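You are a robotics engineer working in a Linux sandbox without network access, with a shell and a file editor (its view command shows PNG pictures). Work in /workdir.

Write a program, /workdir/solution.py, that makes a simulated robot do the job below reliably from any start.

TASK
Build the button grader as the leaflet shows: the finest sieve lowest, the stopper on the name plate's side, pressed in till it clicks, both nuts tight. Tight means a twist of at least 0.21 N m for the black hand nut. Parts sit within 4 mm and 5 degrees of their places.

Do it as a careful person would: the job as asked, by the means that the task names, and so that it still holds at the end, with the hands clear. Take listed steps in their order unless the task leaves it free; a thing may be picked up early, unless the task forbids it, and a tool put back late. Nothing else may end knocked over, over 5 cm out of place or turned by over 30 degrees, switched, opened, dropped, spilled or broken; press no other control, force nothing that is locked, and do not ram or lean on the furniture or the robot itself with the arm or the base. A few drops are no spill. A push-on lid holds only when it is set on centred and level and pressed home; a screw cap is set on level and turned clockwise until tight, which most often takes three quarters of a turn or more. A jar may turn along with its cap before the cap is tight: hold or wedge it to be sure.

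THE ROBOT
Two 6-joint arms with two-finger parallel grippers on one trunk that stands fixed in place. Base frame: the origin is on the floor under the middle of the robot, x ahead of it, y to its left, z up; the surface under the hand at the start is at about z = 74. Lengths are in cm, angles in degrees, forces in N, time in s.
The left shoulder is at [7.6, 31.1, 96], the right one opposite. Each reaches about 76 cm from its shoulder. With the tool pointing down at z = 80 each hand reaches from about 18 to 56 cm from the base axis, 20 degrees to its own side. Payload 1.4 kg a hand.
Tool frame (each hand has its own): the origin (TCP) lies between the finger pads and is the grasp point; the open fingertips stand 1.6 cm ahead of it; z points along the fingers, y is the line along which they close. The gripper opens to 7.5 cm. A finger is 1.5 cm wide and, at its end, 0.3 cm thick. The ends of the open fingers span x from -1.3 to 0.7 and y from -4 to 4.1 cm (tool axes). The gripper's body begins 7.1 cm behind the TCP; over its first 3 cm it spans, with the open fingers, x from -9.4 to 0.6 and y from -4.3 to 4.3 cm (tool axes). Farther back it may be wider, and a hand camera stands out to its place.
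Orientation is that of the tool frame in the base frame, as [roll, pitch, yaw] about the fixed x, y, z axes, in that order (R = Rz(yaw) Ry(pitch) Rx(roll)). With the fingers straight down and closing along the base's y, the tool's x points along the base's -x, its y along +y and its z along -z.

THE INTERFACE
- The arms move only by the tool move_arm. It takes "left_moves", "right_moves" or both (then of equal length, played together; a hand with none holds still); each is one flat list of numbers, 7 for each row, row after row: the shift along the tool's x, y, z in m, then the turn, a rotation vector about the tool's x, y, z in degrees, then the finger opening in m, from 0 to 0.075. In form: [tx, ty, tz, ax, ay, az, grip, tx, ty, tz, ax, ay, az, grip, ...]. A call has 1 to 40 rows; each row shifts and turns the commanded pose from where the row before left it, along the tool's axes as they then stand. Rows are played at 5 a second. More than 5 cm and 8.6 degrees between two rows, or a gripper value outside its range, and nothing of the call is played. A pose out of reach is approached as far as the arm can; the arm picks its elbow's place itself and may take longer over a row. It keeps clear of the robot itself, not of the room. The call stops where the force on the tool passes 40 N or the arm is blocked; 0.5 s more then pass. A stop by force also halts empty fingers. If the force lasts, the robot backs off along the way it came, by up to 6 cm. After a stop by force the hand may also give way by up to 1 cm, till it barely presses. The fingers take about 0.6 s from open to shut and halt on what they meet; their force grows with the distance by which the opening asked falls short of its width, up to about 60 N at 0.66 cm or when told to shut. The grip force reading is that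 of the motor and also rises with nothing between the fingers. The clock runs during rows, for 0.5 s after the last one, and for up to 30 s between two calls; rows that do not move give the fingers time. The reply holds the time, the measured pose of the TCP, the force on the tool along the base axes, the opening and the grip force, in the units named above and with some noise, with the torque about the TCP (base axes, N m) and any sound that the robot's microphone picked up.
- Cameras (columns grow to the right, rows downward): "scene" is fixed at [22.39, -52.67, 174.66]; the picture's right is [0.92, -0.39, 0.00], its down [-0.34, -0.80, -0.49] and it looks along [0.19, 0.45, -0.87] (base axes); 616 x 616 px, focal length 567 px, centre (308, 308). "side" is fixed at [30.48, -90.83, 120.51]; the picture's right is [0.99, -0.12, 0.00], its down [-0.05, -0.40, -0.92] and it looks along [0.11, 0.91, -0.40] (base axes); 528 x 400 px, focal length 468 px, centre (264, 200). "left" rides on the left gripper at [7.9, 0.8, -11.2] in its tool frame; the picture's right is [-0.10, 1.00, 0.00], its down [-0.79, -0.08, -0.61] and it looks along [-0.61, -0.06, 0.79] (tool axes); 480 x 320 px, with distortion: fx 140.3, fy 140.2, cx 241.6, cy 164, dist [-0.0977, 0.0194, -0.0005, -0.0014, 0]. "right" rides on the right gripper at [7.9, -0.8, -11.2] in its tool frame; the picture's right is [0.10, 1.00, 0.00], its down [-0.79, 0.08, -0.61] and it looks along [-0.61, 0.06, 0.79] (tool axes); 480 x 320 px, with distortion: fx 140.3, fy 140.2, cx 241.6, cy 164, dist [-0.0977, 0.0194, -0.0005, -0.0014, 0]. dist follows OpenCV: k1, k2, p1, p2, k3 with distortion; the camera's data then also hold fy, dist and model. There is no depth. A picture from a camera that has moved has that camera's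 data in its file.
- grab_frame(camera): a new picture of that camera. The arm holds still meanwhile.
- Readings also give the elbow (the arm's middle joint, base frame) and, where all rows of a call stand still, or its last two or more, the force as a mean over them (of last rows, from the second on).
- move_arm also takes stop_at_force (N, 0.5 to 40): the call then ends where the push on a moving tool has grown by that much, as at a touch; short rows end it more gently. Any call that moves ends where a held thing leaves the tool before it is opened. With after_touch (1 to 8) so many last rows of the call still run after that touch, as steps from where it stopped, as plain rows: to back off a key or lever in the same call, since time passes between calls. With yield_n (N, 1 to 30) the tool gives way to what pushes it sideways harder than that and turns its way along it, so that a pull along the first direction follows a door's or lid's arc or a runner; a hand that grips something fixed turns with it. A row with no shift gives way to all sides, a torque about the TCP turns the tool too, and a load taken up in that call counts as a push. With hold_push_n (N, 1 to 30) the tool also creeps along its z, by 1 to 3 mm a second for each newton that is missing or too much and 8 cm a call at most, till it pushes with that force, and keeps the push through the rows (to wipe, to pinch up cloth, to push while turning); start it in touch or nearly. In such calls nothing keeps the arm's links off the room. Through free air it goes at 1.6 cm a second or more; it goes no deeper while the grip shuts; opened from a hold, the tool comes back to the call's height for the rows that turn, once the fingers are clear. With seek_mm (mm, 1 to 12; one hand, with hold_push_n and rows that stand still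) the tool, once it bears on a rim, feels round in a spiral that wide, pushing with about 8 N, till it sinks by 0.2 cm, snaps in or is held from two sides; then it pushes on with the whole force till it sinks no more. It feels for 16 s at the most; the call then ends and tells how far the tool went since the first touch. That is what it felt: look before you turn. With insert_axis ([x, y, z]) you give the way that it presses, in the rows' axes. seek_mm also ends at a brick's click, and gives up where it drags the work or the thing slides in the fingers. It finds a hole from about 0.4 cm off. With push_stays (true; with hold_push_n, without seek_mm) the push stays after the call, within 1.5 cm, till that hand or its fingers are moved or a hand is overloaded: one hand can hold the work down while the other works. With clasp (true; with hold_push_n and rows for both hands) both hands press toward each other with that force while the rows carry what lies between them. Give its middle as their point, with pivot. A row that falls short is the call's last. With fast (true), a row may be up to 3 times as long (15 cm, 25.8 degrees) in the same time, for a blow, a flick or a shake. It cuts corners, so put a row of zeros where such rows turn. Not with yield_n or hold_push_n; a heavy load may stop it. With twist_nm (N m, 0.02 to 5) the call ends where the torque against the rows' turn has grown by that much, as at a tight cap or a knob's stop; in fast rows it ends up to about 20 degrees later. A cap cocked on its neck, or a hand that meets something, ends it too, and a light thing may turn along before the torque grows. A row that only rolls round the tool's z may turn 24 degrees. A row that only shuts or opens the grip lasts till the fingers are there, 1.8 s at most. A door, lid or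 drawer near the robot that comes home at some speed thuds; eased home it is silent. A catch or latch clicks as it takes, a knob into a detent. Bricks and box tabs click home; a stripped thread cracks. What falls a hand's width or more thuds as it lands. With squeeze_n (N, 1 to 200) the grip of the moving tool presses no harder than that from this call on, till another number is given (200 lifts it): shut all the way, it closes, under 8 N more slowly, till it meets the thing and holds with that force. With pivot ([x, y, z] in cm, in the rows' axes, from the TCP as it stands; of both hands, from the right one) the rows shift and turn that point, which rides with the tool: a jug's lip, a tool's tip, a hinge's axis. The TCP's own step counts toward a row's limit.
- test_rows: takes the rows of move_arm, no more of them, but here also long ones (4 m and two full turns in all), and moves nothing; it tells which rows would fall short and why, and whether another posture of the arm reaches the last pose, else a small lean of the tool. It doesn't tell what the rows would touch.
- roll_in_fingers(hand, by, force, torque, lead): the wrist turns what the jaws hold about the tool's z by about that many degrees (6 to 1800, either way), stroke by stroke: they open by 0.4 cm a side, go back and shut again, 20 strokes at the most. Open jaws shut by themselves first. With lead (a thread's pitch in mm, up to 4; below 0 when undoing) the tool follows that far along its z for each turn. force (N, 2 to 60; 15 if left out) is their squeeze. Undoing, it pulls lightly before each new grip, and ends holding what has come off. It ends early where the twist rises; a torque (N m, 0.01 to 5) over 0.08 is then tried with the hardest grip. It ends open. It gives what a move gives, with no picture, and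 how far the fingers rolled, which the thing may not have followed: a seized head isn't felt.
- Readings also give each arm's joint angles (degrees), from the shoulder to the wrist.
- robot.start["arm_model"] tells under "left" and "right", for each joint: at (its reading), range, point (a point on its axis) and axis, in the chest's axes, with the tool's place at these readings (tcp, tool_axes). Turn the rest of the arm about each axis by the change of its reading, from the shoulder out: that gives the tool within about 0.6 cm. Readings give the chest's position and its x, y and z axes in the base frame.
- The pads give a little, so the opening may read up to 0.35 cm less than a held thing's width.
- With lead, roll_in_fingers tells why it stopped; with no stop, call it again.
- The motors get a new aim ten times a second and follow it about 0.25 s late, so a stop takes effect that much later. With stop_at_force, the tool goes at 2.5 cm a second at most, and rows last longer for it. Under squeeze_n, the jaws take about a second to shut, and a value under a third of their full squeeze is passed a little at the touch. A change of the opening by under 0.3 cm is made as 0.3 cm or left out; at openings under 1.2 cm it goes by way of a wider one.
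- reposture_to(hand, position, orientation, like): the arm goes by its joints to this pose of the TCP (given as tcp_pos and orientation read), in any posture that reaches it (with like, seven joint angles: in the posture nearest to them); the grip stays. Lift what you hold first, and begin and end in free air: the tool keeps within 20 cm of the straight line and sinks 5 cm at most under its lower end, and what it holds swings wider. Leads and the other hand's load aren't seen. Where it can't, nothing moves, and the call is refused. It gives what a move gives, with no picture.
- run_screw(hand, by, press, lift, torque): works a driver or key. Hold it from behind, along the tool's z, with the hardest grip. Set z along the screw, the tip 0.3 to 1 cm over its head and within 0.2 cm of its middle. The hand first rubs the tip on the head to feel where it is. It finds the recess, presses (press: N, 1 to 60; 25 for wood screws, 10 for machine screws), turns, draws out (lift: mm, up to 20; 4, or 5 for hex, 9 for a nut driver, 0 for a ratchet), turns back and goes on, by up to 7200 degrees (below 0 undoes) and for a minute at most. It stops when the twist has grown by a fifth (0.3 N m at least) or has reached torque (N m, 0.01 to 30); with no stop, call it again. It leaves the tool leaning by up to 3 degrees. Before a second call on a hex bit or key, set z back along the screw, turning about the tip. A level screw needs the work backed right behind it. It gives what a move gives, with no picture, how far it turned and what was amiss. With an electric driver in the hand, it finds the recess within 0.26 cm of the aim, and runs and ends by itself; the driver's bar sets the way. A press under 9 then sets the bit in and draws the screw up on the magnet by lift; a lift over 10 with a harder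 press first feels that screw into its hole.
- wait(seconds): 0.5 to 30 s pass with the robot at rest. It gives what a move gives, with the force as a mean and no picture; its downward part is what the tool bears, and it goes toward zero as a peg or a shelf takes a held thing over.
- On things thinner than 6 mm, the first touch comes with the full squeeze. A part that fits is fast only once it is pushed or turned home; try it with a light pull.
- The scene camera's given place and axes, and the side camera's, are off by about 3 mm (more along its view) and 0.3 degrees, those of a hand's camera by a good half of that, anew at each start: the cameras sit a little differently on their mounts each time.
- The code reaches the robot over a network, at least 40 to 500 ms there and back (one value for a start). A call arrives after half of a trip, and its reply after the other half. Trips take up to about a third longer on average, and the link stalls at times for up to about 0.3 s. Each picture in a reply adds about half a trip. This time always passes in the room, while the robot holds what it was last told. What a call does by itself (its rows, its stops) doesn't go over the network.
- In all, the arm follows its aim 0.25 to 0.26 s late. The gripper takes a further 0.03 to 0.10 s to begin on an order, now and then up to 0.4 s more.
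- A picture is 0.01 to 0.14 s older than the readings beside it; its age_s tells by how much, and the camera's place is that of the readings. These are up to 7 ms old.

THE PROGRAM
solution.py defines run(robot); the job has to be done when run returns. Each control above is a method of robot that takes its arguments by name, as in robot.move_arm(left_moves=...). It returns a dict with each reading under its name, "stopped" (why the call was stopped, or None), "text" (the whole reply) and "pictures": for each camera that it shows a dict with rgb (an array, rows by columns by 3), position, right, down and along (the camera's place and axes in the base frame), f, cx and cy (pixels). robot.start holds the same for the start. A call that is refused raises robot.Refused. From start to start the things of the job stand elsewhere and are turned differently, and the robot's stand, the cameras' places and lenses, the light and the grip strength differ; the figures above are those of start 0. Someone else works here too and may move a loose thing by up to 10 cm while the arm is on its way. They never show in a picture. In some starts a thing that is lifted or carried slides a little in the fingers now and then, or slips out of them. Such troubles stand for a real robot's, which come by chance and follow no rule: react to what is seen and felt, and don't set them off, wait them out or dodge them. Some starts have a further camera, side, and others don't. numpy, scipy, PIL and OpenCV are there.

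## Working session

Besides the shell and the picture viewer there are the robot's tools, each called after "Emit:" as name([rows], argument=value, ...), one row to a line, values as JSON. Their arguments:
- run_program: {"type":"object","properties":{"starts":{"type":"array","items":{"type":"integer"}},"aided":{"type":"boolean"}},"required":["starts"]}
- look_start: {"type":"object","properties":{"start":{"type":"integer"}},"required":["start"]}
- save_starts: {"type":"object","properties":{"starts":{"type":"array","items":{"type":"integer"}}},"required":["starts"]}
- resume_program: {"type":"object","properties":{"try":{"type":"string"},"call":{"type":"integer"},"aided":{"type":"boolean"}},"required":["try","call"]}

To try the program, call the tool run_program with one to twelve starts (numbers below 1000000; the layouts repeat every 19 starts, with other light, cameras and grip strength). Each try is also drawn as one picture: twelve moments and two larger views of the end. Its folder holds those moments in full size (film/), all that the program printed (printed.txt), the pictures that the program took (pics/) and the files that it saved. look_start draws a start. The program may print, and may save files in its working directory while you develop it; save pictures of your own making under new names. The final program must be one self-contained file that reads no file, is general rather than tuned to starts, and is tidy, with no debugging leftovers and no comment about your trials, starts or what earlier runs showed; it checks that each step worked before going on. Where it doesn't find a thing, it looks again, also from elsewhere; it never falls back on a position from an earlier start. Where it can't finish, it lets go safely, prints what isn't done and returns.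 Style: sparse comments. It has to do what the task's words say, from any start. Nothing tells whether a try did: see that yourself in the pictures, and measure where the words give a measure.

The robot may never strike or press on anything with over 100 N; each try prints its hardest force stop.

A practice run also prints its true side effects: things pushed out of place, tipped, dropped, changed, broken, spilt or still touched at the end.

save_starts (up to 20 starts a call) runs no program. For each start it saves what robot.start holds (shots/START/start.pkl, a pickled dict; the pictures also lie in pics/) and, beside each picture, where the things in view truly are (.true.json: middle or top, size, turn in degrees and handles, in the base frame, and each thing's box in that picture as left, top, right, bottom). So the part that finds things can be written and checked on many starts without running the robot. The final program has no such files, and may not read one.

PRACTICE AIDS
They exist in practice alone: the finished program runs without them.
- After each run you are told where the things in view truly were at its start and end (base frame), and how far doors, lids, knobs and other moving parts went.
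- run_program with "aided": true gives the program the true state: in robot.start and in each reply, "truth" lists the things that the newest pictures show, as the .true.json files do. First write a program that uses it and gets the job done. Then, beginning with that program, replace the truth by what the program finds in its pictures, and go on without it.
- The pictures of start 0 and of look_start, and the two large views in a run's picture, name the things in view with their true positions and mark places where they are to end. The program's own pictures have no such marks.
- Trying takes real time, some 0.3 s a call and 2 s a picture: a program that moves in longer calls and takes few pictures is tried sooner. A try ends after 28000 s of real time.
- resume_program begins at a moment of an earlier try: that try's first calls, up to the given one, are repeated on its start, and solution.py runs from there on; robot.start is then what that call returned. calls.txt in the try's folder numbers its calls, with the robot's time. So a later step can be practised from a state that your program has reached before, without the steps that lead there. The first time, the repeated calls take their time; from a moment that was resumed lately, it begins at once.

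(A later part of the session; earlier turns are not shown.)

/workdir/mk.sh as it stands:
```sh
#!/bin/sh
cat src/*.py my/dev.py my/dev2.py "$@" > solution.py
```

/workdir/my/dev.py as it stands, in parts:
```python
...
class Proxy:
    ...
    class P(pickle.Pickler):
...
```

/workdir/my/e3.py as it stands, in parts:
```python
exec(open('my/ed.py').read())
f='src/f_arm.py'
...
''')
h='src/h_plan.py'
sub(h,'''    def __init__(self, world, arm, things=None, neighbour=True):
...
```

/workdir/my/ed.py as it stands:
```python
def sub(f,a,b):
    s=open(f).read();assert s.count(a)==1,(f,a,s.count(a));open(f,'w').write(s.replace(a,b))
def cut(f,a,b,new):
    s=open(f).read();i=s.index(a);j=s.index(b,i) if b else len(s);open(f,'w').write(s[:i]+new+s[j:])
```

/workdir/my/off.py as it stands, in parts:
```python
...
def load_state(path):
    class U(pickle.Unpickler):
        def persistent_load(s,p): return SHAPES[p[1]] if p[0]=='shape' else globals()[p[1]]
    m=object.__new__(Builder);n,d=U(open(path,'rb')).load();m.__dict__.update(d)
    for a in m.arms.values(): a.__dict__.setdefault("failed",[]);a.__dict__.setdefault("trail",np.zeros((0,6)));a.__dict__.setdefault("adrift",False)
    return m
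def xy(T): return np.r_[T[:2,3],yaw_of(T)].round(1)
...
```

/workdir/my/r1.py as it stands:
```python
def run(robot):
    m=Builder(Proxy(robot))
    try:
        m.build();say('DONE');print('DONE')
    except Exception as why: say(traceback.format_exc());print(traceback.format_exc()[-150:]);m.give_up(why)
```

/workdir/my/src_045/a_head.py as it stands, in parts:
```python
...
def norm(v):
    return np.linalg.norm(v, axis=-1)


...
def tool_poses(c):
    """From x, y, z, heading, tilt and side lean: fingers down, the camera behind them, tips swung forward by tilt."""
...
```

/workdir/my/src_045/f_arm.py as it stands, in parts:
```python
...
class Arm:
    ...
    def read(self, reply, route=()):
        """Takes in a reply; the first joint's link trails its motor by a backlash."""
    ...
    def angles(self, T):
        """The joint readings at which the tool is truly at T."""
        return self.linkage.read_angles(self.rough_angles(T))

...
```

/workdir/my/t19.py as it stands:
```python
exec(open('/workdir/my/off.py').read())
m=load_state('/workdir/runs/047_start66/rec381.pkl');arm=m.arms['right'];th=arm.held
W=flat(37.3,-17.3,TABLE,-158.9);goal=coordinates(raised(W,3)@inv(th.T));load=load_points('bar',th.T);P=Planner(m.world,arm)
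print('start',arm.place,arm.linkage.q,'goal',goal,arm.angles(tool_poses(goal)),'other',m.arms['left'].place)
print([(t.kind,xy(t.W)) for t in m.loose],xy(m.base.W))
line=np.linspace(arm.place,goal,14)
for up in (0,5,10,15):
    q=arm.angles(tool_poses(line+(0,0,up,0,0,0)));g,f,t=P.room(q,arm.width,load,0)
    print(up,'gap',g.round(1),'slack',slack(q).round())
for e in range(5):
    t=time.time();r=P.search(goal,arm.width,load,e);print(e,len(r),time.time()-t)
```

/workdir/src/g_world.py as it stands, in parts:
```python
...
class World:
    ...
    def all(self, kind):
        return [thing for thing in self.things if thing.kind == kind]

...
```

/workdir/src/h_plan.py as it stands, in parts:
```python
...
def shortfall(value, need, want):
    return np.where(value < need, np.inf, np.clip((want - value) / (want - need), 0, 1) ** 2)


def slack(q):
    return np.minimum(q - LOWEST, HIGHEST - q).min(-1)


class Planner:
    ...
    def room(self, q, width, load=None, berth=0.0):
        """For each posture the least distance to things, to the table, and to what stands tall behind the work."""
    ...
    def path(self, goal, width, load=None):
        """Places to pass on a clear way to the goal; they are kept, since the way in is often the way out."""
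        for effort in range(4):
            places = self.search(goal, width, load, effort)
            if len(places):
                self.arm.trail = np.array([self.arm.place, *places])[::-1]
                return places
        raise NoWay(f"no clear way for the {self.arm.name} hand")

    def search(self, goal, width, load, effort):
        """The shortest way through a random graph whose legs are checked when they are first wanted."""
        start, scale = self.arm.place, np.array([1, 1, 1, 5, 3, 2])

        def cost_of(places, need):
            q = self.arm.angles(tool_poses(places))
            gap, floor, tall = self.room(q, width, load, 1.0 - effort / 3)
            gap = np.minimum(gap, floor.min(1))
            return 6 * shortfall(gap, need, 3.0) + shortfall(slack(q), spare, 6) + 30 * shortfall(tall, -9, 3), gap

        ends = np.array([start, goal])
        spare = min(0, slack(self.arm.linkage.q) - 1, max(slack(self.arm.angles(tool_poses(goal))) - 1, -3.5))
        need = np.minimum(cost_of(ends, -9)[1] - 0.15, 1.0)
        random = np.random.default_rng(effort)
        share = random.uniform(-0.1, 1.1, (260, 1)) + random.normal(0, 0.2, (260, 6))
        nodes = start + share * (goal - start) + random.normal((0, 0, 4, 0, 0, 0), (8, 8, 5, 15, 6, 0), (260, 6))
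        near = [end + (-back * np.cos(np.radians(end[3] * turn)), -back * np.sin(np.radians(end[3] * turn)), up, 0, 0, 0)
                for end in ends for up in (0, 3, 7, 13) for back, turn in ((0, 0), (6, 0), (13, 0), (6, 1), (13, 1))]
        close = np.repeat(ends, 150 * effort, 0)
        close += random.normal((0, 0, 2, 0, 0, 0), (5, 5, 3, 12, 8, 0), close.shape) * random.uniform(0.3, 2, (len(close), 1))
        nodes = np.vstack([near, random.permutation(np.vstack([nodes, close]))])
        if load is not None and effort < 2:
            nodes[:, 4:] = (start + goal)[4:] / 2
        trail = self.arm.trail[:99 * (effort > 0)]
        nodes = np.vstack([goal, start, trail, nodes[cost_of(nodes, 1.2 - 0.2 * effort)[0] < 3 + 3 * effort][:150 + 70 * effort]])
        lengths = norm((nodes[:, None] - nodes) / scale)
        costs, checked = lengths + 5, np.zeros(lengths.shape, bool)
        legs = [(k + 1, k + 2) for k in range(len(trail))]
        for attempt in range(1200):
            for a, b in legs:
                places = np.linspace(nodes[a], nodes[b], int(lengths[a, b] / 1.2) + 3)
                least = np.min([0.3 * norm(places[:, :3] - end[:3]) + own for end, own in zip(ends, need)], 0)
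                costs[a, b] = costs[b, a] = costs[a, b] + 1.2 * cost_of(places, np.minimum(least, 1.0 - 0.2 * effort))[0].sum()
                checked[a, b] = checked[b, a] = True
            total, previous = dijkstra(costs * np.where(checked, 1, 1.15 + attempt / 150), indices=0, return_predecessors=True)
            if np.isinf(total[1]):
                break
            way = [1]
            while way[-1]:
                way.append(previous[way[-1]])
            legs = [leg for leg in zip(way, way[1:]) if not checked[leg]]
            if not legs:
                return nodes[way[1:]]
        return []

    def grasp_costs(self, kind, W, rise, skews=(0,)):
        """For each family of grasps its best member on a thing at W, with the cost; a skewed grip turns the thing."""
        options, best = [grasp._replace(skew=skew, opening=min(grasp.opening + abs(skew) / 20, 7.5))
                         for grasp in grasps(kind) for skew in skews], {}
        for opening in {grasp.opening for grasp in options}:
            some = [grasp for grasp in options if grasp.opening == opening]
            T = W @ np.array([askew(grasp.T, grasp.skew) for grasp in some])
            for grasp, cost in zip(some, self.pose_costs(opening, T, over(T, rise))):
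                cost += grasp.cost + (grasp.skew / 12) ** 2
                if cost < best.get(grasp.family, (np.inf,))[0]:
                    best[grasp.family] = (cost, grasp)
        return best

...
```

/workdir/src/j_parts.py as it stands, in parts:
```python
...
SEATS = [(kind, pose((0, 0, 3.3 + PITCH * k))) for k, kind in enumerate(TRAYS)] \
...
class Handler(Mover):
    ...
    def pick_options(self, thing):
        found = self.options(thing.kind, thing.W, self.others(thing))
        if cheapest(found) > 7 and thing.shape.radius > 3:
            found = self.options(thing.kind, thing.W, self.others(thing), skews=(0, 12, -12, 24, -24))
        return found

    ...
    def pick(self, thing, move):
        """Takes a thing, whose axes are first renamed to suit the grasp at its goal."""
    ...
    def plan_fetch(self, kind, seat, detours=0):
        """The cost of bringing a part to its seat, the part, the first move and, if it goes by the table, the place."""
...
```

```bash
cd /workdir && export OMP_NUM_THREADS=1 OPENBLAS_NUM_THREADS=1 && python3 - <<'EOF'
exec(open('my/ed.py').read())
cut('src/h_plan.py','    def search(self, goal, width, load, effort):','    def grasp_costs','''    def search(self, goal, width, load, effort):
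        """The shortest way through a random graph whose legs are checked when they are first wanted."""
        start, scale = self.arm.place, np.array([1, 1, 1, 5, 3, 2])

        def cost_of(places, need):
            q = self.arm.angles(tool_poses(places))
            gap, floor, tall = self.room(q, width, load, 1.0 - effort / 3)
            gap = np.minimum(gap, floor.min(1))
            return 6 * shortfall(gap, need, 3.0) + shortfall(slack(q), spare, 6) + 30 * shortfall(tall, -9, 3), gap

        def passing(places):
            least = np.min([0.3 * norm(places[:, :3] - end[:3]) + own for end, own in zip(ends, need)], 0)
            return cost_of(places, np.minimum(least, 1.0 - 0.2 * effort))[0]

        def climb(place):
            """Short steps up and out of a tight place."""
            for _ in range(16):
                steps = place + random.normal(0, 0.8 * scale * (1, 1, 1, 1, 1, 0), (80, 6))
                place = steps[np.argmin(passing(steps) + passing((steps + place) / 2) - 3 * steps[:, 2])]
                yield place

        ends = np.array([goal, start])
        spare = min(0, slack(self.arm.linkage.q) - 1, max(slack(self.arm.angles(tool_poses(goal))) - 1, -3.5))
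        need = np.minimum(cost_of(ends, -9)[1] - 0.15, 1.0)
        random = np.random.default_rng(effort)
        share = random.uniform(-0.1, 1.1, (260, 1)) + random.normal(0, 0.2, (260, 6))
        far = start + share * (goal - start) + random.normal((0, 0, 4, 0, 0, 0), (8, 8, 5, 15, 6, 0), (260, 6))
        near = [end + (-back * np.cos(np.radians(end[3] * turn)), -back * np.sin(np.radians(end[3] * turn)), up, 0, 0, 0)
                for end in ends for up in (0, 3, 7, 13) for back, turn in ((0, 0), (6, 0), (13, 0), (6, 1), (13, 1))]
        close = np.repeat(ends, 150 * effort, 0)
        close += random.normal((0, 0, 2, 0, 0, 0), (5, 5, 3, 12, 8, 0), close.shape) * random.uniform(0.3, 2, (len(close), 1))
        scatter = np.vstack([near, random.permutation(np.vstack([far, close]))])
        if load is not None and effort < 2:
            scatter[:, 4:] = (start + goal)[4:] / 2
        nodes, legs = ends, []
        for end, chain in ((1, self.arm.trail), (1, [*climb(start)]), (0, [*climb(goal)])) if effort else ():
            numbers = [end, *range(len(nodes), len(nodes) + len(chain))]
            nodes, legs = np.vstack([nodes, chain]), legs + list(zip(numbers, numbers[1:]))
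        nodes = np.vstack([nodes, scatter[cost_of(scatter, 1.2 - 0.2 * effort)[0] < 3 + 3 * effort][:150 + 70 * effort]])
        lengths = norm((nodes[:, None] - nodes) / scale)
        costs, checked = lengths + 5, np.zeros(lengths.shape, bool)
        for attempt in range(1200):
            for a, b in legs:
                places = np.linspace(nodes[a], nodes[b], int(lengths[a, b] / 1.2) + 3)
                costs[a, b] = costs[b, a] = costs[a, b] + 1.2 * passing(places).sum()
                checked[a, b] = checked[b, a] = True
            total, previous = dijkstra(costs * np.where(checked, 1, 1.15 + attempt / 150), indices=0, return_predecessors=True)
            if np.isinf(total[1]):
                break
            way = [1]
            while way[-1]:
                way.append(previous[way[-1]])
            legs = [leg for leg in zip(way, way[1:]) if not checked[leg]]
            if not legs:
                return nodes[way[1:]]
        return []

''')
EOF
cat > my/t21.py <<'EOF'
exec(open('/workdir/my/t19.py').read().split("line=")[0])
np.set_printoptions(precision=1)
for e in range(1,4):
    t=time.time();r=P.search(goal,arm.width,load,e);print(e,len(r),time.time()-t);print(r)
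EOF
python3 my/t21.py; grep -l "no clear way" runs/04*/log.txt runs/03*/log.txt
```

```text
start [ 26.66  15.36  79.25 -44.54   0.16  -0.46] [ 61.3   58.52  58.49  62.91   0.29 106.04] goal [ 38.89 -16.62  78.66  21.12  -0.29   0.02] [23.03 40.35 95.59 44.63 -0.16  2.11] other [24.27 42.14 99.88  5.27  7.68 -0.15]
[('nut', array([56.2, -3.4,  0. ])), ('nut', array([ 42.8, -36.7,   0. ])), ('buffer', array([ 20.9, -15.5,   0. ])), ('buffer', array([  28.6,   -8.1, -132.7]))] [  41.8    6.3 -121.6]
1 6 6.794054269790649
[[ 27.5  15.6  79.6 -52.6  -0.1  -0.2]
 [ 27.1  15.6  88.6 -53.5  -0.6  -0.5]
 [ 25.7  14.7  90.5 -53.6  -0.5  -0.5]
 [ 27.1  -4.5  89.2 -59.9  -0.1  -0.2]
 [ 35.4  -9.5  85.7 -17.9  -0.1  -0.2]
 [ 38.9 -16.6  78.7  21.1  -0.3   0. ]]
2 7 13.306108713150024
[[ 28.6  17.7  81.1 -47.   -0.6  -0.5]
 [ 27.8  15.9  90.  -55.2  -4.7  -0.5]
 [ 22.4   7.2  90.1 -36.1   0.2  -0. ]
 [ 23.4 -15.9  94.  -21.2   1.7  -0. ]
 [ 34.9 -12.4  88.9  -0.9   1.7   0. ]
 [ 34.6 -13.8  85.5   9.2  -2.1  -0.1]
 [ 38.9 -16.6  78.7  21.1  -0.3   0. ]]
3 0 19.833534479141235
[]
runs/044_start24/log.txt
runs/044_start25/log.txt
runs/044_start35/log.txt
runs/047_start66/log.txt
runs/030_start6/log.txt
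runs/034_start10/log.txt
runs/039_start10/log.txt
```

```bash
cd /workdir && export OMP_NUM_THREADS=1 OPENBLAS_NUM_THREADS=1 && python3 - <<'EOF'
exec(open('my/ed.py').read())
sub('src/h_plan.py','''                return places
        raise NoWay''','''                return places
        self.arm.failed += [self.arm.place, goal]
        raise NoWay''')
EOF
cat > my/t22.py <<'EOF'
exec(open('/workdir/my/off.py').read())
m=load_state('/workdir/runs/047_start66/step8.pkl');r=load_state('/workdir/runs/047_start66/rec381.pkl').arms['right']
for n in range(3):
    c,th,mv,W=m.plan_fetch(*SEATS[8]);print(n,'%.1f'%c,mv.arm.name,mv.pick.family,mv.pick.skew,None if W is None else xy(W))
    m.arms['right'].failed+=[r.place,np.array([38.89,-16.62,78.66,21.12,0,0])]*2
th=m.world.all('bar')[0]
for k,v in sorted(m.pick_options(th).items(),key=lambda kv:kv[1][0])[:8]: print(k[0].name,k[1],'%.1f'%v[0])
EOF
python3 my/t22.py
```

```text
0 4.2 right (0, 2) 0 [  37.3  -17.3 -158.9]
1 8.2 right (0, -2) 0 [ 37.6 -22.2 162.8]
2 8.3 right (0, -2) 0 [ 37.6 -22.2 162.8]
right (0, -2) 5.6
left (-5, -4) 6.0
right (-15, -4) 6.6
right (-20, -4) 6.9
right (-10, -4) 7.1
right (-15, -2) 7.3
right (15, 0) 7.3
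right (25, 2) 7.7
```

```bash
cd /workdir && ./mk.sh my/r1.py && python3 -c "import ast;ast.parse(open('solution.py').read())" && rm -rf my/src_048 && cp -r src my/src_048
```

```text
(no output)
```

Emit:
run_program(starts=[57,58,59,60,61,62,68,69,70,71,85,82], aided=true)

```text
start 57: the program ran to its end; ended at 1392 s after 647 calls; force stops 0; side effects: none; picture: runs/048_start57/film.png
truly, at the start (base frame, cm): grader base middle [49.3, 14.6, 86.4], turned -84.0 degrees; white catch pan middle [64.0, 55.2, 75.5], turned 103.0 degrees; red sieve middle [60.8, -7.1, 75.5], turned 95.0 degrees; yellow sieve middle [45.7, 37.6, 75.5], turned -83.0 degrees; green sieve middle [72.7, -22.5, 75.5], turned 113.0 degrees; blue sieve middle [47.2, 53.6, 75.5], turned -122.0 degrees; black sieve middle [44.1, -6.2, 75.5], turned -91.0 degrees; wooden lid middle [60.6, 34.4, 75.5], turned -94.0 degrees; cross bar middle [29.7, 25.6, 74.6], turned 91.0 degrees; rubber buffer middle [38.4, -40.3, 74.5], turned -65.0 degrees; rubber buffer middle [30.8, -2.6, 74.5], turned 49.0 degrees; orange stopper middle [33.0, -22.9, 75.1], turned -157.0 degrees; black hand nut middle [33.2, -12.1, 74.8], turned -123.0 degrees; black hand nut middle [48.9, -21.3, 74.8], turned -140.0 degrees
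truly, at the end (base frame, cm): grader base middle [43.6, 1.6, 86.4], turned -92.0 degrees; white catch pan middle [43.6, 1.6, 78.8], turned -2.0 degrees; red sieve middle [43.7, 1.6, 81.3], turned 178.0 degrees; yellow sieve middle [43.7, 1.7, 83.8], turned 178.0 degrees; green sieve middle [43.6, 1.6, 86.3], turned 178.0 degrees; blue sieve middle [43.5, 1.6, 88.8], turned 88.0 degrees; black sieve middle [43.5, 1.6, 91.3], turned -93.0 degrees; wooden lid middle [43.4, 1.7, 93.8], turned -93.0 degrees; cross bar middle [43.5, 1.5, 96.1], turned 88.0 degrees; rubber buffer middle [43.1, -7.6, 97.2], turned 34.0 degrees; rubber buffer middle [43.9, 10.7, 97.2], turned 34.0 degrees; orange stopper middle [40.4, 1.8, 93.9], turned -179.0 degrees; black hand nut middle [44.0, 10.8, 98.5], turned -142.0 degrees; black hand nut middle [43.2, -7.6, 98.5], turned -103.0 degrees
Setback: the red is not where it was
DONE

start 58: the program ran to its end; ended at 1601 s after 693 calls; force stops 0; side effects: none; picture: runs/048_start58/film.png
truly, at the start (base frame, cm): grader base middle [45.1, 9.4, 86.4], turned 177.0 degrees; white catch pan middle [54.7, 48.4, 75.5], turned -120.0 degrees; red sieve middle [50.5, -8.3, 75.5], turned 109.0 degrees; yellow sieve middle [31.0, 32.3, 75.5], turned 70.0 degrees; green sieve middle [36.2, -28.8, 75.5], turned 170.0 degrees; blue sieve middle [35.6, 56.3, 75.5], turned 83.0 degrees; black sieve middle [27.1, -13.8, 75.5], turned 165.0 degrees; wooden lid middle [49.1, 26.3, 75.5], turned -66.0 degrees; cross bar middle [23.2, 7.0, 74.6], turned 112.0 degrees; rubber buffer middle [32.0, -39.1, 74.5], turned 179.0 degrees; rubber buffer middle [49.9, -23.9, 74.5], turned 158.0 degrees; orange stopper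 middle [37.6, -7.7, 75.1], turned 22.0 degrees; black hand nut middle [20.9, -26.5, 74.8], turned 179.0 degrees; black hand nut middle [22.1, -32.1, 74.8], turned 153.0 degrees
truly, at the end (base frame, cm): grader base middle [35.0, 2.7, 86.4], turned -155.0 degrees; white catch pan middle [35.0, 2.7, 78.8], turned -155.0 degrees; red sieve middle [35.0, 2.8, 81.3], turned -155.0 degrees; yellow sieve middle [35.0, 2.8, 83.8], turned 115.0 degrees; green sieve middle [35.0, 2.7, 86.3], turned -155.0 degrees; blue sieve middle [35.0, 2.8, 88.8], turned 25.0 degrees; black sieve middle [34.9, 2.8, 91.3], turned -65.0 degrees; wooden lid middle [34.8, 2.9, 93.8], turned -155.0 degrees; cross bar middle [34.9, 2.8, 96.1], turned 25.0 degrees; rubber buffer middle [43.2, 6.7, 97.2], turned -85.0 degrees; rubber buffer middle [26.6, -1.2, 97.2], turned 160.0 degrees; orange stopper middle [33.5, 5.6, 93.9], turned 17.0 degrees; black hand nut middle [43.3, 6.6, 98.5], turned -144.0 degrees; black hand nut middle [26.6, -1.2, 98.5], turned -147.0 degrees
DONE

start 59: the program ran to its end; ended at 1384 s after 680 calls; force stops 0; side effects: none; picture: runs/048_start59/film.png
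truly, at the start (base frame, cm): grader base middle [43.4, 12.6, 86.4], turned -172.0 degrees; white catch pan middle [47.8, 63.7, 75.5], turned -179.0 degrees; red sieve middle [47.4, -4.4, 75.5], turned -98.0 degrees; yellow sieve middle [34.2, 33.6, 75.5], turned 0.0 degrees; green sieve middle [41.1, -29.1, 75.5], turned -178.0 degrees; blue sieve middle [30.8, 53.0, 75.5], turned 104.0 degrees; black sieve middle [28.5, -5.4, 75.5], turned -74.0 degrees; wooden lid middle [49.7, 38.9, 75.5], turned 78.0 degrees; cross bar middle [26.7, 15.5, 74.6], turned -86.0 degrees; rubber buffer middle [61.7, -10.5, 74.5], turned -121.0 degrees; rubber buffer middle [39.6, -18.0, 74.5], turned -171.0 degrees; orange stopper middle [18.1, -2.2, 75.1], turned 82.0 degrees; black hand nut middle [21.1, 15.4, 74.8], turned -172.0 degrees; black hand nut middle [24.0, -17.8, 74.8], turned 116.0 degrees; leaflet middle [73.5, 16.3, 87.3], turned -87.0 degrees
truly, at the end (base frame, cm): grader base middle [34.3, 2.9, 86.4], turned -144.0 degrees; white catch pan middle [34.4, 2.9, 78.8], turned -144.0 degrees; red sieve middle [34.4, 3.0, 81.3], turned -54.0 degrees; yellow sieve middle [34.4, 2.9, 83.8], turned 36.0 degrees; green sieve middle [34.4, 2.8, 86.3], turned -144.0 degrees; blue sieve middle [34.3, 2.8, 88.8], turned 125.0 degrees; black sieve middle [34.3, 2.8, 91.3], turned 35.0 degrees; wooden lid middle [34.3, 2.8, 93.8], turned -145.0 degrees; cross bar middle [34.3, 2.8, 96.1], turned -145.0 degrees; rubber buffer middle [41.8, 8.3, 97.2], turned -98.0 degrees; rubber buffer middle [26.8, -2.5, 97.2], turned -155.0 degrees; orange stopper middle [32.6, 5.3, 93.9], turned -104.0 degrees; black hand nut middle [41.8, 8.3, 98.5], turned 147.0 degrees; black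 hand nut middle [26.8, -2.5, 98.5], turned 166.0 degrees
DONE

start 60: the program ran to its end; ended at 1565 s after 763 calls; force stops 0; side effects: none; picture: runs/048_start60/film.png
truly, at the start (base frame, cm): grader base middle [45.7, 6.4, 86.4], turned -90.0 degrees; white catch pan middle [59.8, 42.5, 75.5], turned -62.0 degrees; red sieve middle [59.4, -15.9, 75.5], turned 171.0 degrees; yellow sieve middle [34.6, 30.9, 75.5], turned -76.0 degrees; green sieve middle [56.6, -39.0, 75.5], turned -39.0 degrees; blue sieve middle [34.0, 47.2, 75.5], turned 167.0 degrees; black sieve middle [37.3, -16.2, 75.5], turned -11.0 degrees; wooden lid middle [59.8, 26.1, 75.5], turned -84.0 degrees; cross bar middle [30.2, 10.8, 74.6], turned -63.0 degrees; rubber buffer middle [40.6, -27.4, 74.5], turned -148.0 degrees; rubber buffer middle [32.6, -33.6, 74.5], turned 17.0 degrees; orange stopper middle [39.9, -47.0, 75.1], turned -104.0 degrees; black hand nut middle [27.3, -29.6, 74.8], turned -136.0 degrees; black hand nut middle [35.1, -28.1, 74.8], turned 30.0 degrees
truly, at the end (base frame, cm): grader base middle [41.4, 5.7, 86.4], turned -112.0 degrees; white catch pan middle [41.5, 5.7, 78.8], turned 158.0 degrees; red sieve middle [41.5, 5.7, 81.3], turned 158.0 degrees; yellow sieve middle [41.5, 5.7, 83.8], turned 158.0 degrees; green sieve middle [41.4, 5.7, 86.3], turned 68.0 degrees; blue sieve middle [41.4, 5.7, 88.8], turned 68.0 degrees; black sieve middle [41.3, 5.7, 91.3], turned -22.0 degrees; wooden lid middle [41.3, 5.8, 93.8], turned -112.0 degrees; cross bar middle [41.3, 5.6, 96.1], turned -112.0 degrees; rubber buffer middle [37.9, -2.8, 97.2], turned -88.0 degrees; rubber buffer middle [44.9, 14.2, 97.2], turned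 119.0 degrees; orange stopper middle [38.5, 6.9, 93.9], turned -16.0 degrees; black hand nut middle [44.9, 14.2, 98.5], turned -61.0 degrees; black hand nut middle [37.9, -2.8, 98.5], turned 88.0 degrees
Setback: the white is not where it was
DONE

start 61: the program ran to its end; ended at 1834 s after 837 calls; force stops 0; side effects: none; picture: runs/048_start61/film.png
truly, at the start (base frame, cm): grader base middle [58.4, -0.9, 86.4], turned -100.0 degrees; white catch pan middle [68.5, 40.5, 75.5], turned -123.0 degrees; red sieve middle [66.3, -22.6, 75.5], turned 92.0 degrees; yellow sieve middle [44.1, 23.2, 75.5], turned -88.0 degrees; green sieve middle [64.8, -45.3, 75.5], turned 11.0 degrees; blue sieve middle [43.2, 38.4, 75.5], turned -107.0 degrees; black sieve middle [47.0, -21.0, 75.5], turned -90.0 degrees; wooden lid middle [63.7, 21.3, 75.5], turned -155.0 degrees; cross bar middle [40.3, 1.8, 74.6], turned -67.0 degrees; rubber buffer middle [39.7, -29.9, 74.5], turned 104.0 degrees; rubber buffer middle [45.3, -12.0, 74.5], turned 99.0 degrees; orange stopper middle [42.2, -41.5, 75.1], turned -173.0 degrees; black hand nut middle [45.5, -32.0, 74.8], turned -115.0 degrees; black hand nut middle [35.0, -13.4, 74.8], turned -110.0 degrees
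truly, at the end (base frame, cm): grader base middle [45.3, -0.7, 86.4], turned -78.0 degrees; white catch pan middle [45.4, -0.6, 78.8], turned -168.0 degrees; red sieve middle [45.3, -0.6, 81.3], turned -168.0 degrees; yellow sieve middle [45.4, -0.5, 83.8], turned -77.0 degrees; green sieve middle [45.3, -0.6, 86.3], turned 103.0 degrees; blue sieve middle [45.2, -0.6, 88.8], turned -77.0 degrees; black sieve middle [45.2, -0.7, 91.3], turned -77.0 degrees; wooden lid middle [45.1, -0.7, 93.8], turned -77.0 degrees; cross bar middle [45.2, -0.8, 96.1], turned -78.0 degrees; rubber buffer middle [47.2, -9.7, 97.2], turned -171.0 degrees; rubber buffer middle [43.3, 8.3, 97.2], turned 67.0 degrees; orange stopper middle [42.2, -1.3, 93.9], turned -141.0 degrees; black hand nut middle [43.3, 8.3, 98.5], turned -64.0 degrees; black hand nut middle [47.3, -9.7, 98.5], turned -93.0 degrees
Setback: the red is not where it was
DONE

start 62: the program ran to its end; ended at 1746 s after 831 calls; force stops 1, the hardest at 40 N; side effects: none; picture: runs/048_start62/film.png
truly, at the start (base frame, cm): grader base middle [53.3, 16.7, 86.4], turned -91.0 degrees; white catch pan middle [76.0, 49.1, 75.5], turned -130.0 degrees; red sieve middle [62.6, -5.5, 75.5], turned -106.0 degrees; yellow sieve middle [39.1, 39.1, 75.5], turned -96.0 degrees; green sieve middle [47.2, -30.4, 75.5], turned -161.0 degrees; blue sieve middle [38.5, 56.5, 75.5], turned 172.0 degrees; black sieve middle [36.1, -12.6, 75.5], turned -1.0 degrees; wooden lid middle [60.1, 39.3, 75.5], turned -85.0 degrees; cross bar middle [35.5, 18.2, 74.6], turned -81.0 degrees; rubber buffer middle [30.8, -23.2, 74.5], turned -87.0 degrees; rubber buffer middle [38.4, -0.6, 74.5],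 turned -131.0 degrees; orange stopper middle [50.7, -1.0, 75.1], turned -151.0 degrees; black hand nut middle [72.9, -25.2, 74.8], turned 9.0 degrees; black hand nut middle [51.5, -15.6, 74.8], turned -37.0 degrees
truly, at the end (base frame, cm): grader base middle [42.8, 8.7, 86.4], turned -123.0 degrees; white catch pan middle [42.9, 8.7, 78.8], turned 58.0 degrees; red sieve middle [43.0, 8.7, 81.3], turned -122.0 degrees; yellow sieve middle [42.9, 8.6, 83.8], turned 148.0 degrees; green sieve middle [42.9, 8.7, 86.3], turned -123.0 degrees; blue sieve middle [42.8, 8.7, 88.8], turned 57.0 degrees; black sieve middle [42.7, 8.8, 91.3], turned -33.0 degrees; wooden lid middle [42.6, 8.8, 93.8], turned -123.0 degrees; cross bar middle [42.8, 8.7, 96.1], turned -123.0 degrees; rubber buffer middle [47.7, 16.5, 97.2], turned 21.0 degrees; rubber buffer middle [37.8, 0.9, 97.2], turned -122.0 degrees; orange stopper middle [40.1, 10.4, 93.9], turned -143.0 degrees; black hand nut middle [47.8, 16.4, 98.5], turned 70.0 degrees; black hand nut middle [37.9, 0.9, 98.5], turned 11.0 degrees
Setback: a move was stopped: stopped in row 18 (left hand): the force on the tool passed its limit at 40 N (the readings are from after the stop); the commanded pose is now the measured one
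DONE

start 68: the program ran to its end; ended at 1983 s after 842 calls; force stops 0; side effects: none; picture: runs/048_start68/film.png
truly, at the start (base frame, cm): grader base middle [53.5, 10.1, 86.4], turned 179.0 degrees; white catch pan middle [63.5, 48.3, 75.5], turned -68.0 degrees; red sieve middle [63.7, -6.2, 75.5], turned 73.0 degrees; yellow sieve middle [34.2, 28.5, 75.5], turned -95.0 degrees; green sieve middle [53.1, -28.2, 75.5], turned -90.0 degrees; blue sieve middle [46.6, 48.5, 75.5], turned -103.0 degrees; black sieve middle [39.0, -13.0, 75.5], turned 11.0 degrees; wooden lid middle [61.9, 27.0, 75.5], turned -94.0 degrees; cross bar middle [36.6, 9.2, 74.6], turned 85.0 degrees; rubber buffer middle [42.6, -24.2, 74.5], turned -83.0 degrees; rubber buffer middle [61.0, -42.5, 74.5], turned 83.0 degrees; orange stopper middle [43.1, -35.4, 75.1], turned -125.0 degrees; black hand nut middle [28.2, -1.6, 74.8], turned 113.0 degrees; black hand nut middle [52.7, -2.2, 74.8], turned 53.0 degrees
truly, at the end (base frame, cm): grader base middle [42.4, 10.6, 86.4], turned -120.0 degrees; white catch pan middle [42.4, 10.6, 78.8], turned -30.0 degrees; red sieve middle [42.4, 10.6, 81.3], turned 150.0 degrees; yellow sieve middle [42.4, 10.7, 83.8], turned -30.0 degrees; green sieve middle [42.4, 10.6, 86.3], turned -30.0 degrees; blue sieve middle [42.4, 10.6, 88.8], turned -30.0 degrees; black sieve middle [42.4, 10.6, 91.3], turned 60.0 degrees; wooden lid middle [42.5, 10.7, 93.8], turned -121.0 degrees; cross bar middle [42.5, 10.7, 96.1], turned 59.0 degrees; rubber buffer middle [37.8, 2.7, 97.2], turned -24.0 degrees; rubber buffer middle [47.1, 18.6, 97.2], turned -143.0 degrees; orange stopper middle [39.9, 12.2, 93.9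], turned -65.0 degrees; black hand nut middle [37.8, 2.7, 98.5], turned 155.0 degrees; black hand nut middle [47.0, 18.6, 98.5], turned 78.0 degrees
DONE

start 69: the program ran to its end; ended at 1473 s after 688 calls; force stops 0; side effects: none; picture: runs/048_start69/film.png
truly, at the start (base frame, cm): grader base middle [48.7, 6.1, 86.4], turned -83.0 degrees; white catch pan middle [55.7, 46.4, 75.5], turned 11.0 degrees; red sieve middle [60.6, -18.3, 75.5], turned 0.0 degrees; yellow sieve middle [37.3, 26.0, 75.5], turned -90.0 degrees; green sieve middle [60.7, -33.7, 75.5], turned -139.0 degrees; blue sieve middle [37.0, 43.0, 75.5], turned 70.0 degrees; black sieve middle [40.3, -19.1, 75.5], turned -102.0 degrees; wooden lid middle [57.0, 27.7, 75.5], turned -78.0 degrees; cross bar middle [31.0, 0.4, 74.6], turned -99.0 degrees; rubber buffer middle [33.8, -35.7, 74.5], turned -12.0 degrees; rubber buffer middle [52.3, -46.4, 74.5], turned -98.0 degrees; orange stopper middle [65.1, 2.8, 75.1], turned -9.0 degrees; black hand nut middle [34.1, -31.0, 74.8], turned 110.0 degrees; black hand nut middle [46.1, -38.0, 74.8], turned 54.0 degrees
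truly, at the end (base frame, cm): grader base middle [41.0, -14.0, 86.4], turned -106.0 degrees; white catch pan middle [41.1, -13.9, 78.8], turned -106.0 degrees; red sieve middle [41.1, -13.9, 81.3], turned 74.0 degrees; yellow sieve middle [41.1, -13.9, 83.8], turned 164.0 degrees; green sieve middle [41.1, -13.9, 86.3], turned -106.0 degrees; blue sieve middle [41.0, -14.0, 88.8], turned -16.0 degrees; black sieve middle [40.9, -13.9, 91.3], turned -106.0 degrees; wooden lid middle [40.9, -14.0, 93.8], turned -106.0 degrees; cross bar middle [41.1, -14.0, 96.1], turned -106.0 degrees; rubber buffer middle [43.7, -5.2, 97.2], turned 112.0 degrees; rubber buffer middle [38.6, -22.8, 97.2], turned 1.0 degrees; orange stopper middle [38.0, -13.2, 93.9], turned -75.0 degrees; black hand nut middle [43.6, -5.2, 98.5], turned 162.0 degrees; black hand nut middle [38.5, -22.9, 98.5], turned 98.0 degrees
DONE

start 70: the program ran to its end; ended at 1472 s after 702 calls; force stops 0; side effects: none; picture: runs/048_start70/film.png
truly, at the start (base frame, cm): grader base middle [49.8, 10.8, 86.4], turned -91.0 degrees; white catch pan middle [61.2, 55.5, 75.5], turned -24.0 degrees; red sieve middle [63.2, -10.8, 75.5], turned 171.0 degrees; yellow sieve middle [42.6, 35.0, 75.5], turned -118.0 degrees; green sieve middle [70.4, -26.6, 75.5], turned -112.0 degrees; blue sieve middle [40.3, 55.2, 75.5], turned -123.0 degrees; black sieve middle [34.7, -11.7, 75.5], turned -103.0 degrees; wooden lid middle [59.5, 33.8, 75.5], turned -92.0 degrees; cross bar middle [34.6, 12.5, 74.6], turned 98.0 degrees; rubber buffer middle [50.2, -39.4, 74.5], turned -145.0 degrees; rubber buffer middle [44.7, -23.4, 74.5], turned -23.0 degrees; orange stopper middle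 [36.8, -29.7, 75.1], turned -23.0 degrees; black hand nut middle [32.4, -40.6, 74.8], turned -7.0 degrees; black hand nut middle [51.6, -19.4, 74.8], turned -16.0 degrees
truly, at the end (base frame, cm): grader base middle [41.9, 3.9, 86.4], turned -112.0 degrees; white catch pan middle [41.9, 3.9, 78.8], turned 158.0 degrees; red sieve middle [41.9, 4.0, 81.3], turned 159.0 degrees; yellow sieve middle [42.0, 3.9, 83.8], turned 159.0 degrees; green sieve middle [41.9, 3.9, 86.3], turned -21.0 degrees; blue sieve middle [41.8, 3.9, 88.8], turned 69.0 degrees; black sieve middle [41.8, 3.9, 91.3], turned -111.0 degrees; wooden lid middle [41.8, 3.9, 93.8], turned -111.0 degrees; cross bar middle [42.0, 3.8, 96.1], turned 68.0 degrees; rubber buffer middle [45.2, 12.4, 97.2], turned -69.0 degrees; rubber buffer middle [38.5, -4.7, 97.2], turned 34.0 degrees; orange stopper middle [39.0, 5.0, 93.9], turned -45.0 degrees; black hand nut middle [45.3, 12.5, 98.5], turned 100.0 degrees; black hand nut middle [38.5, -4.7, 98.5], turned 32.0 degrees
DONE

start 71: the program ran to its end; ended at 1424 s after 683 calls; force stops 0; side effects: none; picture: runs/048_start71/film.png
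truly, at the start (base frame, cm): grader base middle [51.9, 5.6, 86.4], turned -91.0 degrees; white catch pan middle [63.2, 44.8, 75.5], turned -40.0 degrees; red sieve middle [61.8, -13.9, 75.5], turned 83.0 degrees; yellow sieve middle [38.2, 29.0, 75.5], turned 80.0 degrees; green sieve middle [66.6, -40.4, 75.5], turned -103.0 degrees; blue sieve middle [44.6, 44.8, 75.5], turned -10.0 degrees; black sieve middle [36.5, -18.8, 75.5], turned -41.0 degrees; wooden lid middle [57.3, 26.1, 75.5], turned -99.0 degrees; cross bar middle [33.9, 9.9, 74.6], turned -74.0 degrees; rubber buffer middle [31.3, -45.1, 74.5], turned 53.0 degrees; rubber buffer middle [51.1, -26.5, 74.5], turned 136.0 degrees; orange stopper middle [37.4, -5.1, 75.1], turned -168.0 degrees; black hand nut middle [43.9, -31.1, 74.8], turned 62.0 degrees; black hand nut middle [47.1, -41.9, 74.8], turned -134.0 degrees
truly, at the end (base frame, cm): grader base middle [41.7, -3.5, 86.4], turned -82.0 degrees; white catch pan middle [41.7, -3.4, 78.8], turned -82.0 degrees; red sieve middle [41.7, -3.3, 81.3], turned 98.0 degrees; yellow sieve middle [41.7, -3.3, 83.8], turned 8.0 degrees; green sieve middle [41.7, -3.4, 86.3], turned 8.0 degrees; blue sieve middle [41.6, -3.4, 88.8], turned -82.0 degrees; black sieve middle [41.6, -3.4, 91.3], turned 7.0 degrees; wooden lid middle [41.6, -3.3, 93.8], turned -83.0 degrees; cross bar middle [41.6, -3.4, 96.1], turned -82.0 degrees; rubber buffer middle [40.5, 5.6, 97.2], turned 170.0 degrees; rubber buffer middle [42.9, -12.7, 97.2], turned -142.0 degrees; orange stopper middle [38.7, -3.7, 93.9], turned 158.0 degrees; black hand nut middle [42.9, -12.6, 98.5], turned 96.0 degrees; black hand nut middle [40.5, 5.6, 98.5], turned -53.0 degrees
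Setback: the red is not where it was
DONE

start 85: the program ran to its end; ended at 1923 s after 906 calls; force stops 0; side effects: none; picture: runs/048_start85/film.png
truly, at the start (base frame, cm): grader base middle [44.2, 13.7, 86.4], turned -83.0 degrees; white catch pan middle [60.6, 53.7, 75.5], turned -43.0 degrees; red sieve middle [47.1, -7.4, 75.5], turned -89.0 degrees; yellow sieve middle [31.9, 34.6, 75.5], turned -105.0 degrees; green sieve middle [55.6, -24.9, 75.5], turned -144.0 degrees; blue sieve middle [28.1, 54.1, 75.5], turned -54.0 degrees; black sieve middle [33.0, -6.8, 75.5], turned -85.0 degrees; wooden lid middle [48.9, 35.6, 75.5], turned -100.0 degrees; cross bar middle [25.4, 17.3, 74.6], turned 136.0 degrees; rubber buffer middle [32.7, 6.0, 74.5], turned 12.0 degrees; rubber buffer middle [20.9, -15.0, 74.5], turned -85.0 degrees; orange stopper middle [21.8, 1.4, 75.1], turned 156.0 degrees; black hand nut middle [56.2, -2.8, 74.8], turned -99.0 degrees; black hand nut middle [42.8, -36.1, 74.8], turned 149.0 degrees
truly, at the end (base frame, cm): grader base middle [43.6, 6.0, 86.4], turned -102.0 degrees; white catch pan middle [43.5, 6.0, 78.8], turned 168.0 degrees; red sieve middle [43.6, 6.1, 81.3], turned 168.0 degrees; yellow sieve middle [43.6, 6.2, 83.8], turned 168.0 degrees; green sieve middle [43.6, 6.1, 86.3], turned -101.0 degrees; blue sieve middle [43.6, 6.1, 88.8], turned 169.0 degrees; black sieve middle [43.5, 6.0, 91.3], turned -101.0 degrees; wooden lid middle [43.4, 6.0, 93.8], turned -101.0 degrees; cross bar middle [43.7, 6.0, 96.1], turned -101.0 degrees; rubber buffer middle [41.8, -3.0, 97.2], turned -93.0 degrees; rubber buffer middle [45.5, 14.9, 97.2], turned -115.0 degrees; orange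 stopper middle [40.5, 6.6, 93.9], turned -155.0 degrees; black hand nut middle [41.7, -3.1, 98.5], turned -42.0 degrees; black hand nut middle [45.4, 15.0, 98.5], turned -103.0 degrees
Setback: the blue is not where it was
Setback: the bar does not sit in its place
Setback: the bar does not sit in its place
Setback: the bar does not sit in its place
Setback: the bar does not sit in its place
DONE

start 82: the program ran to its end; ended at 2101 s after 1071 calls; force stops 0; side effects: none; picture: runs/048_start82/film.png
truly, at the start (base frame, cm): grader base middle [60.4, 9.6, 86.4], turned 39.0 degrees; white catch pan middle [57.1, 53.2, 75.5], turned 156.0 degrees; red sieve middle [64.6, -16.1, 75.5], turned -109.0 degrees; yellow sieve middle [42.1, 33.9, 75.5], turned -82.0 degrees; green sieve middle [53.9, -37.1, 75.5], turned 13.0 degrees; blue sieve middle [40.3, 51.3, 75.5], turned -67.0 degrees; black sieve middle [46.8, -10.7, 75.5], turned -88.0 degrees; wooden lid middle [68.7, 36.5, 75.5], turned -161.0 degrees; cross bar middle [44.3, 11.4, 74.6], turned -90.0 degrees; rubber buffer middle [48.3, -22.4, 74.5], turned 13.0 degrees; rubber buffer middle [41.7, -41.8, 74.5], turned 48.0 degrees; orange stopper middle [36.8, 7.8, 75.1], turned -19.0 degrees; black hand nut middle [38.7, -30.5, 74.8], turned -170.0 degrees; black hand nut middle [37.8, -21.7, 74.8], turned 4.0 degrees
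truly, at the end (base frame, cm): grader base middle [42.9, -1.1, 86.4], turned 86.0 degrees; white catch pan middle [42.9, -1.0, 78.8], turned 176.0 degrees; red sieve middle [42.9, -1.0, 81.3], turned 86.0 degrees; yellow sieve middle [42.9, -1.0, 83.8], turned -4.0 degrees; green sieve middle [43.0, -1.0, 86.3], turned 176.0 degrees; blue sieve middle [42.9, -1.0, 88.8], turned -4.0 degrees; black sieve middle [42.9, -1.0, 91.3], turned -4.0 degrees; wooden lid middle [42.9, -0.9, 93.8], turned 86.0 degrees; cross bar middle [42.9, -1.0, 96.1], turned -94.0 degrees; rubber buffer middle [43.6, 8.1, 97.2], turned 65.0 degrees; rubber buffer middle [42.1, -10.2, 97.2], turned 146.0 degrees; orange stopper middle [45.9, -1.1, 93.9], turned -21.0 degrees; black hand nut middle [42.2, -10.3, 98.5], turned -117.0 degrees; black hand nut middle [43.6, 8.1, 98.5], turned 51.0 degrees
Setback: the bar is not where it was
Setback: the red would not go in
DONE
```

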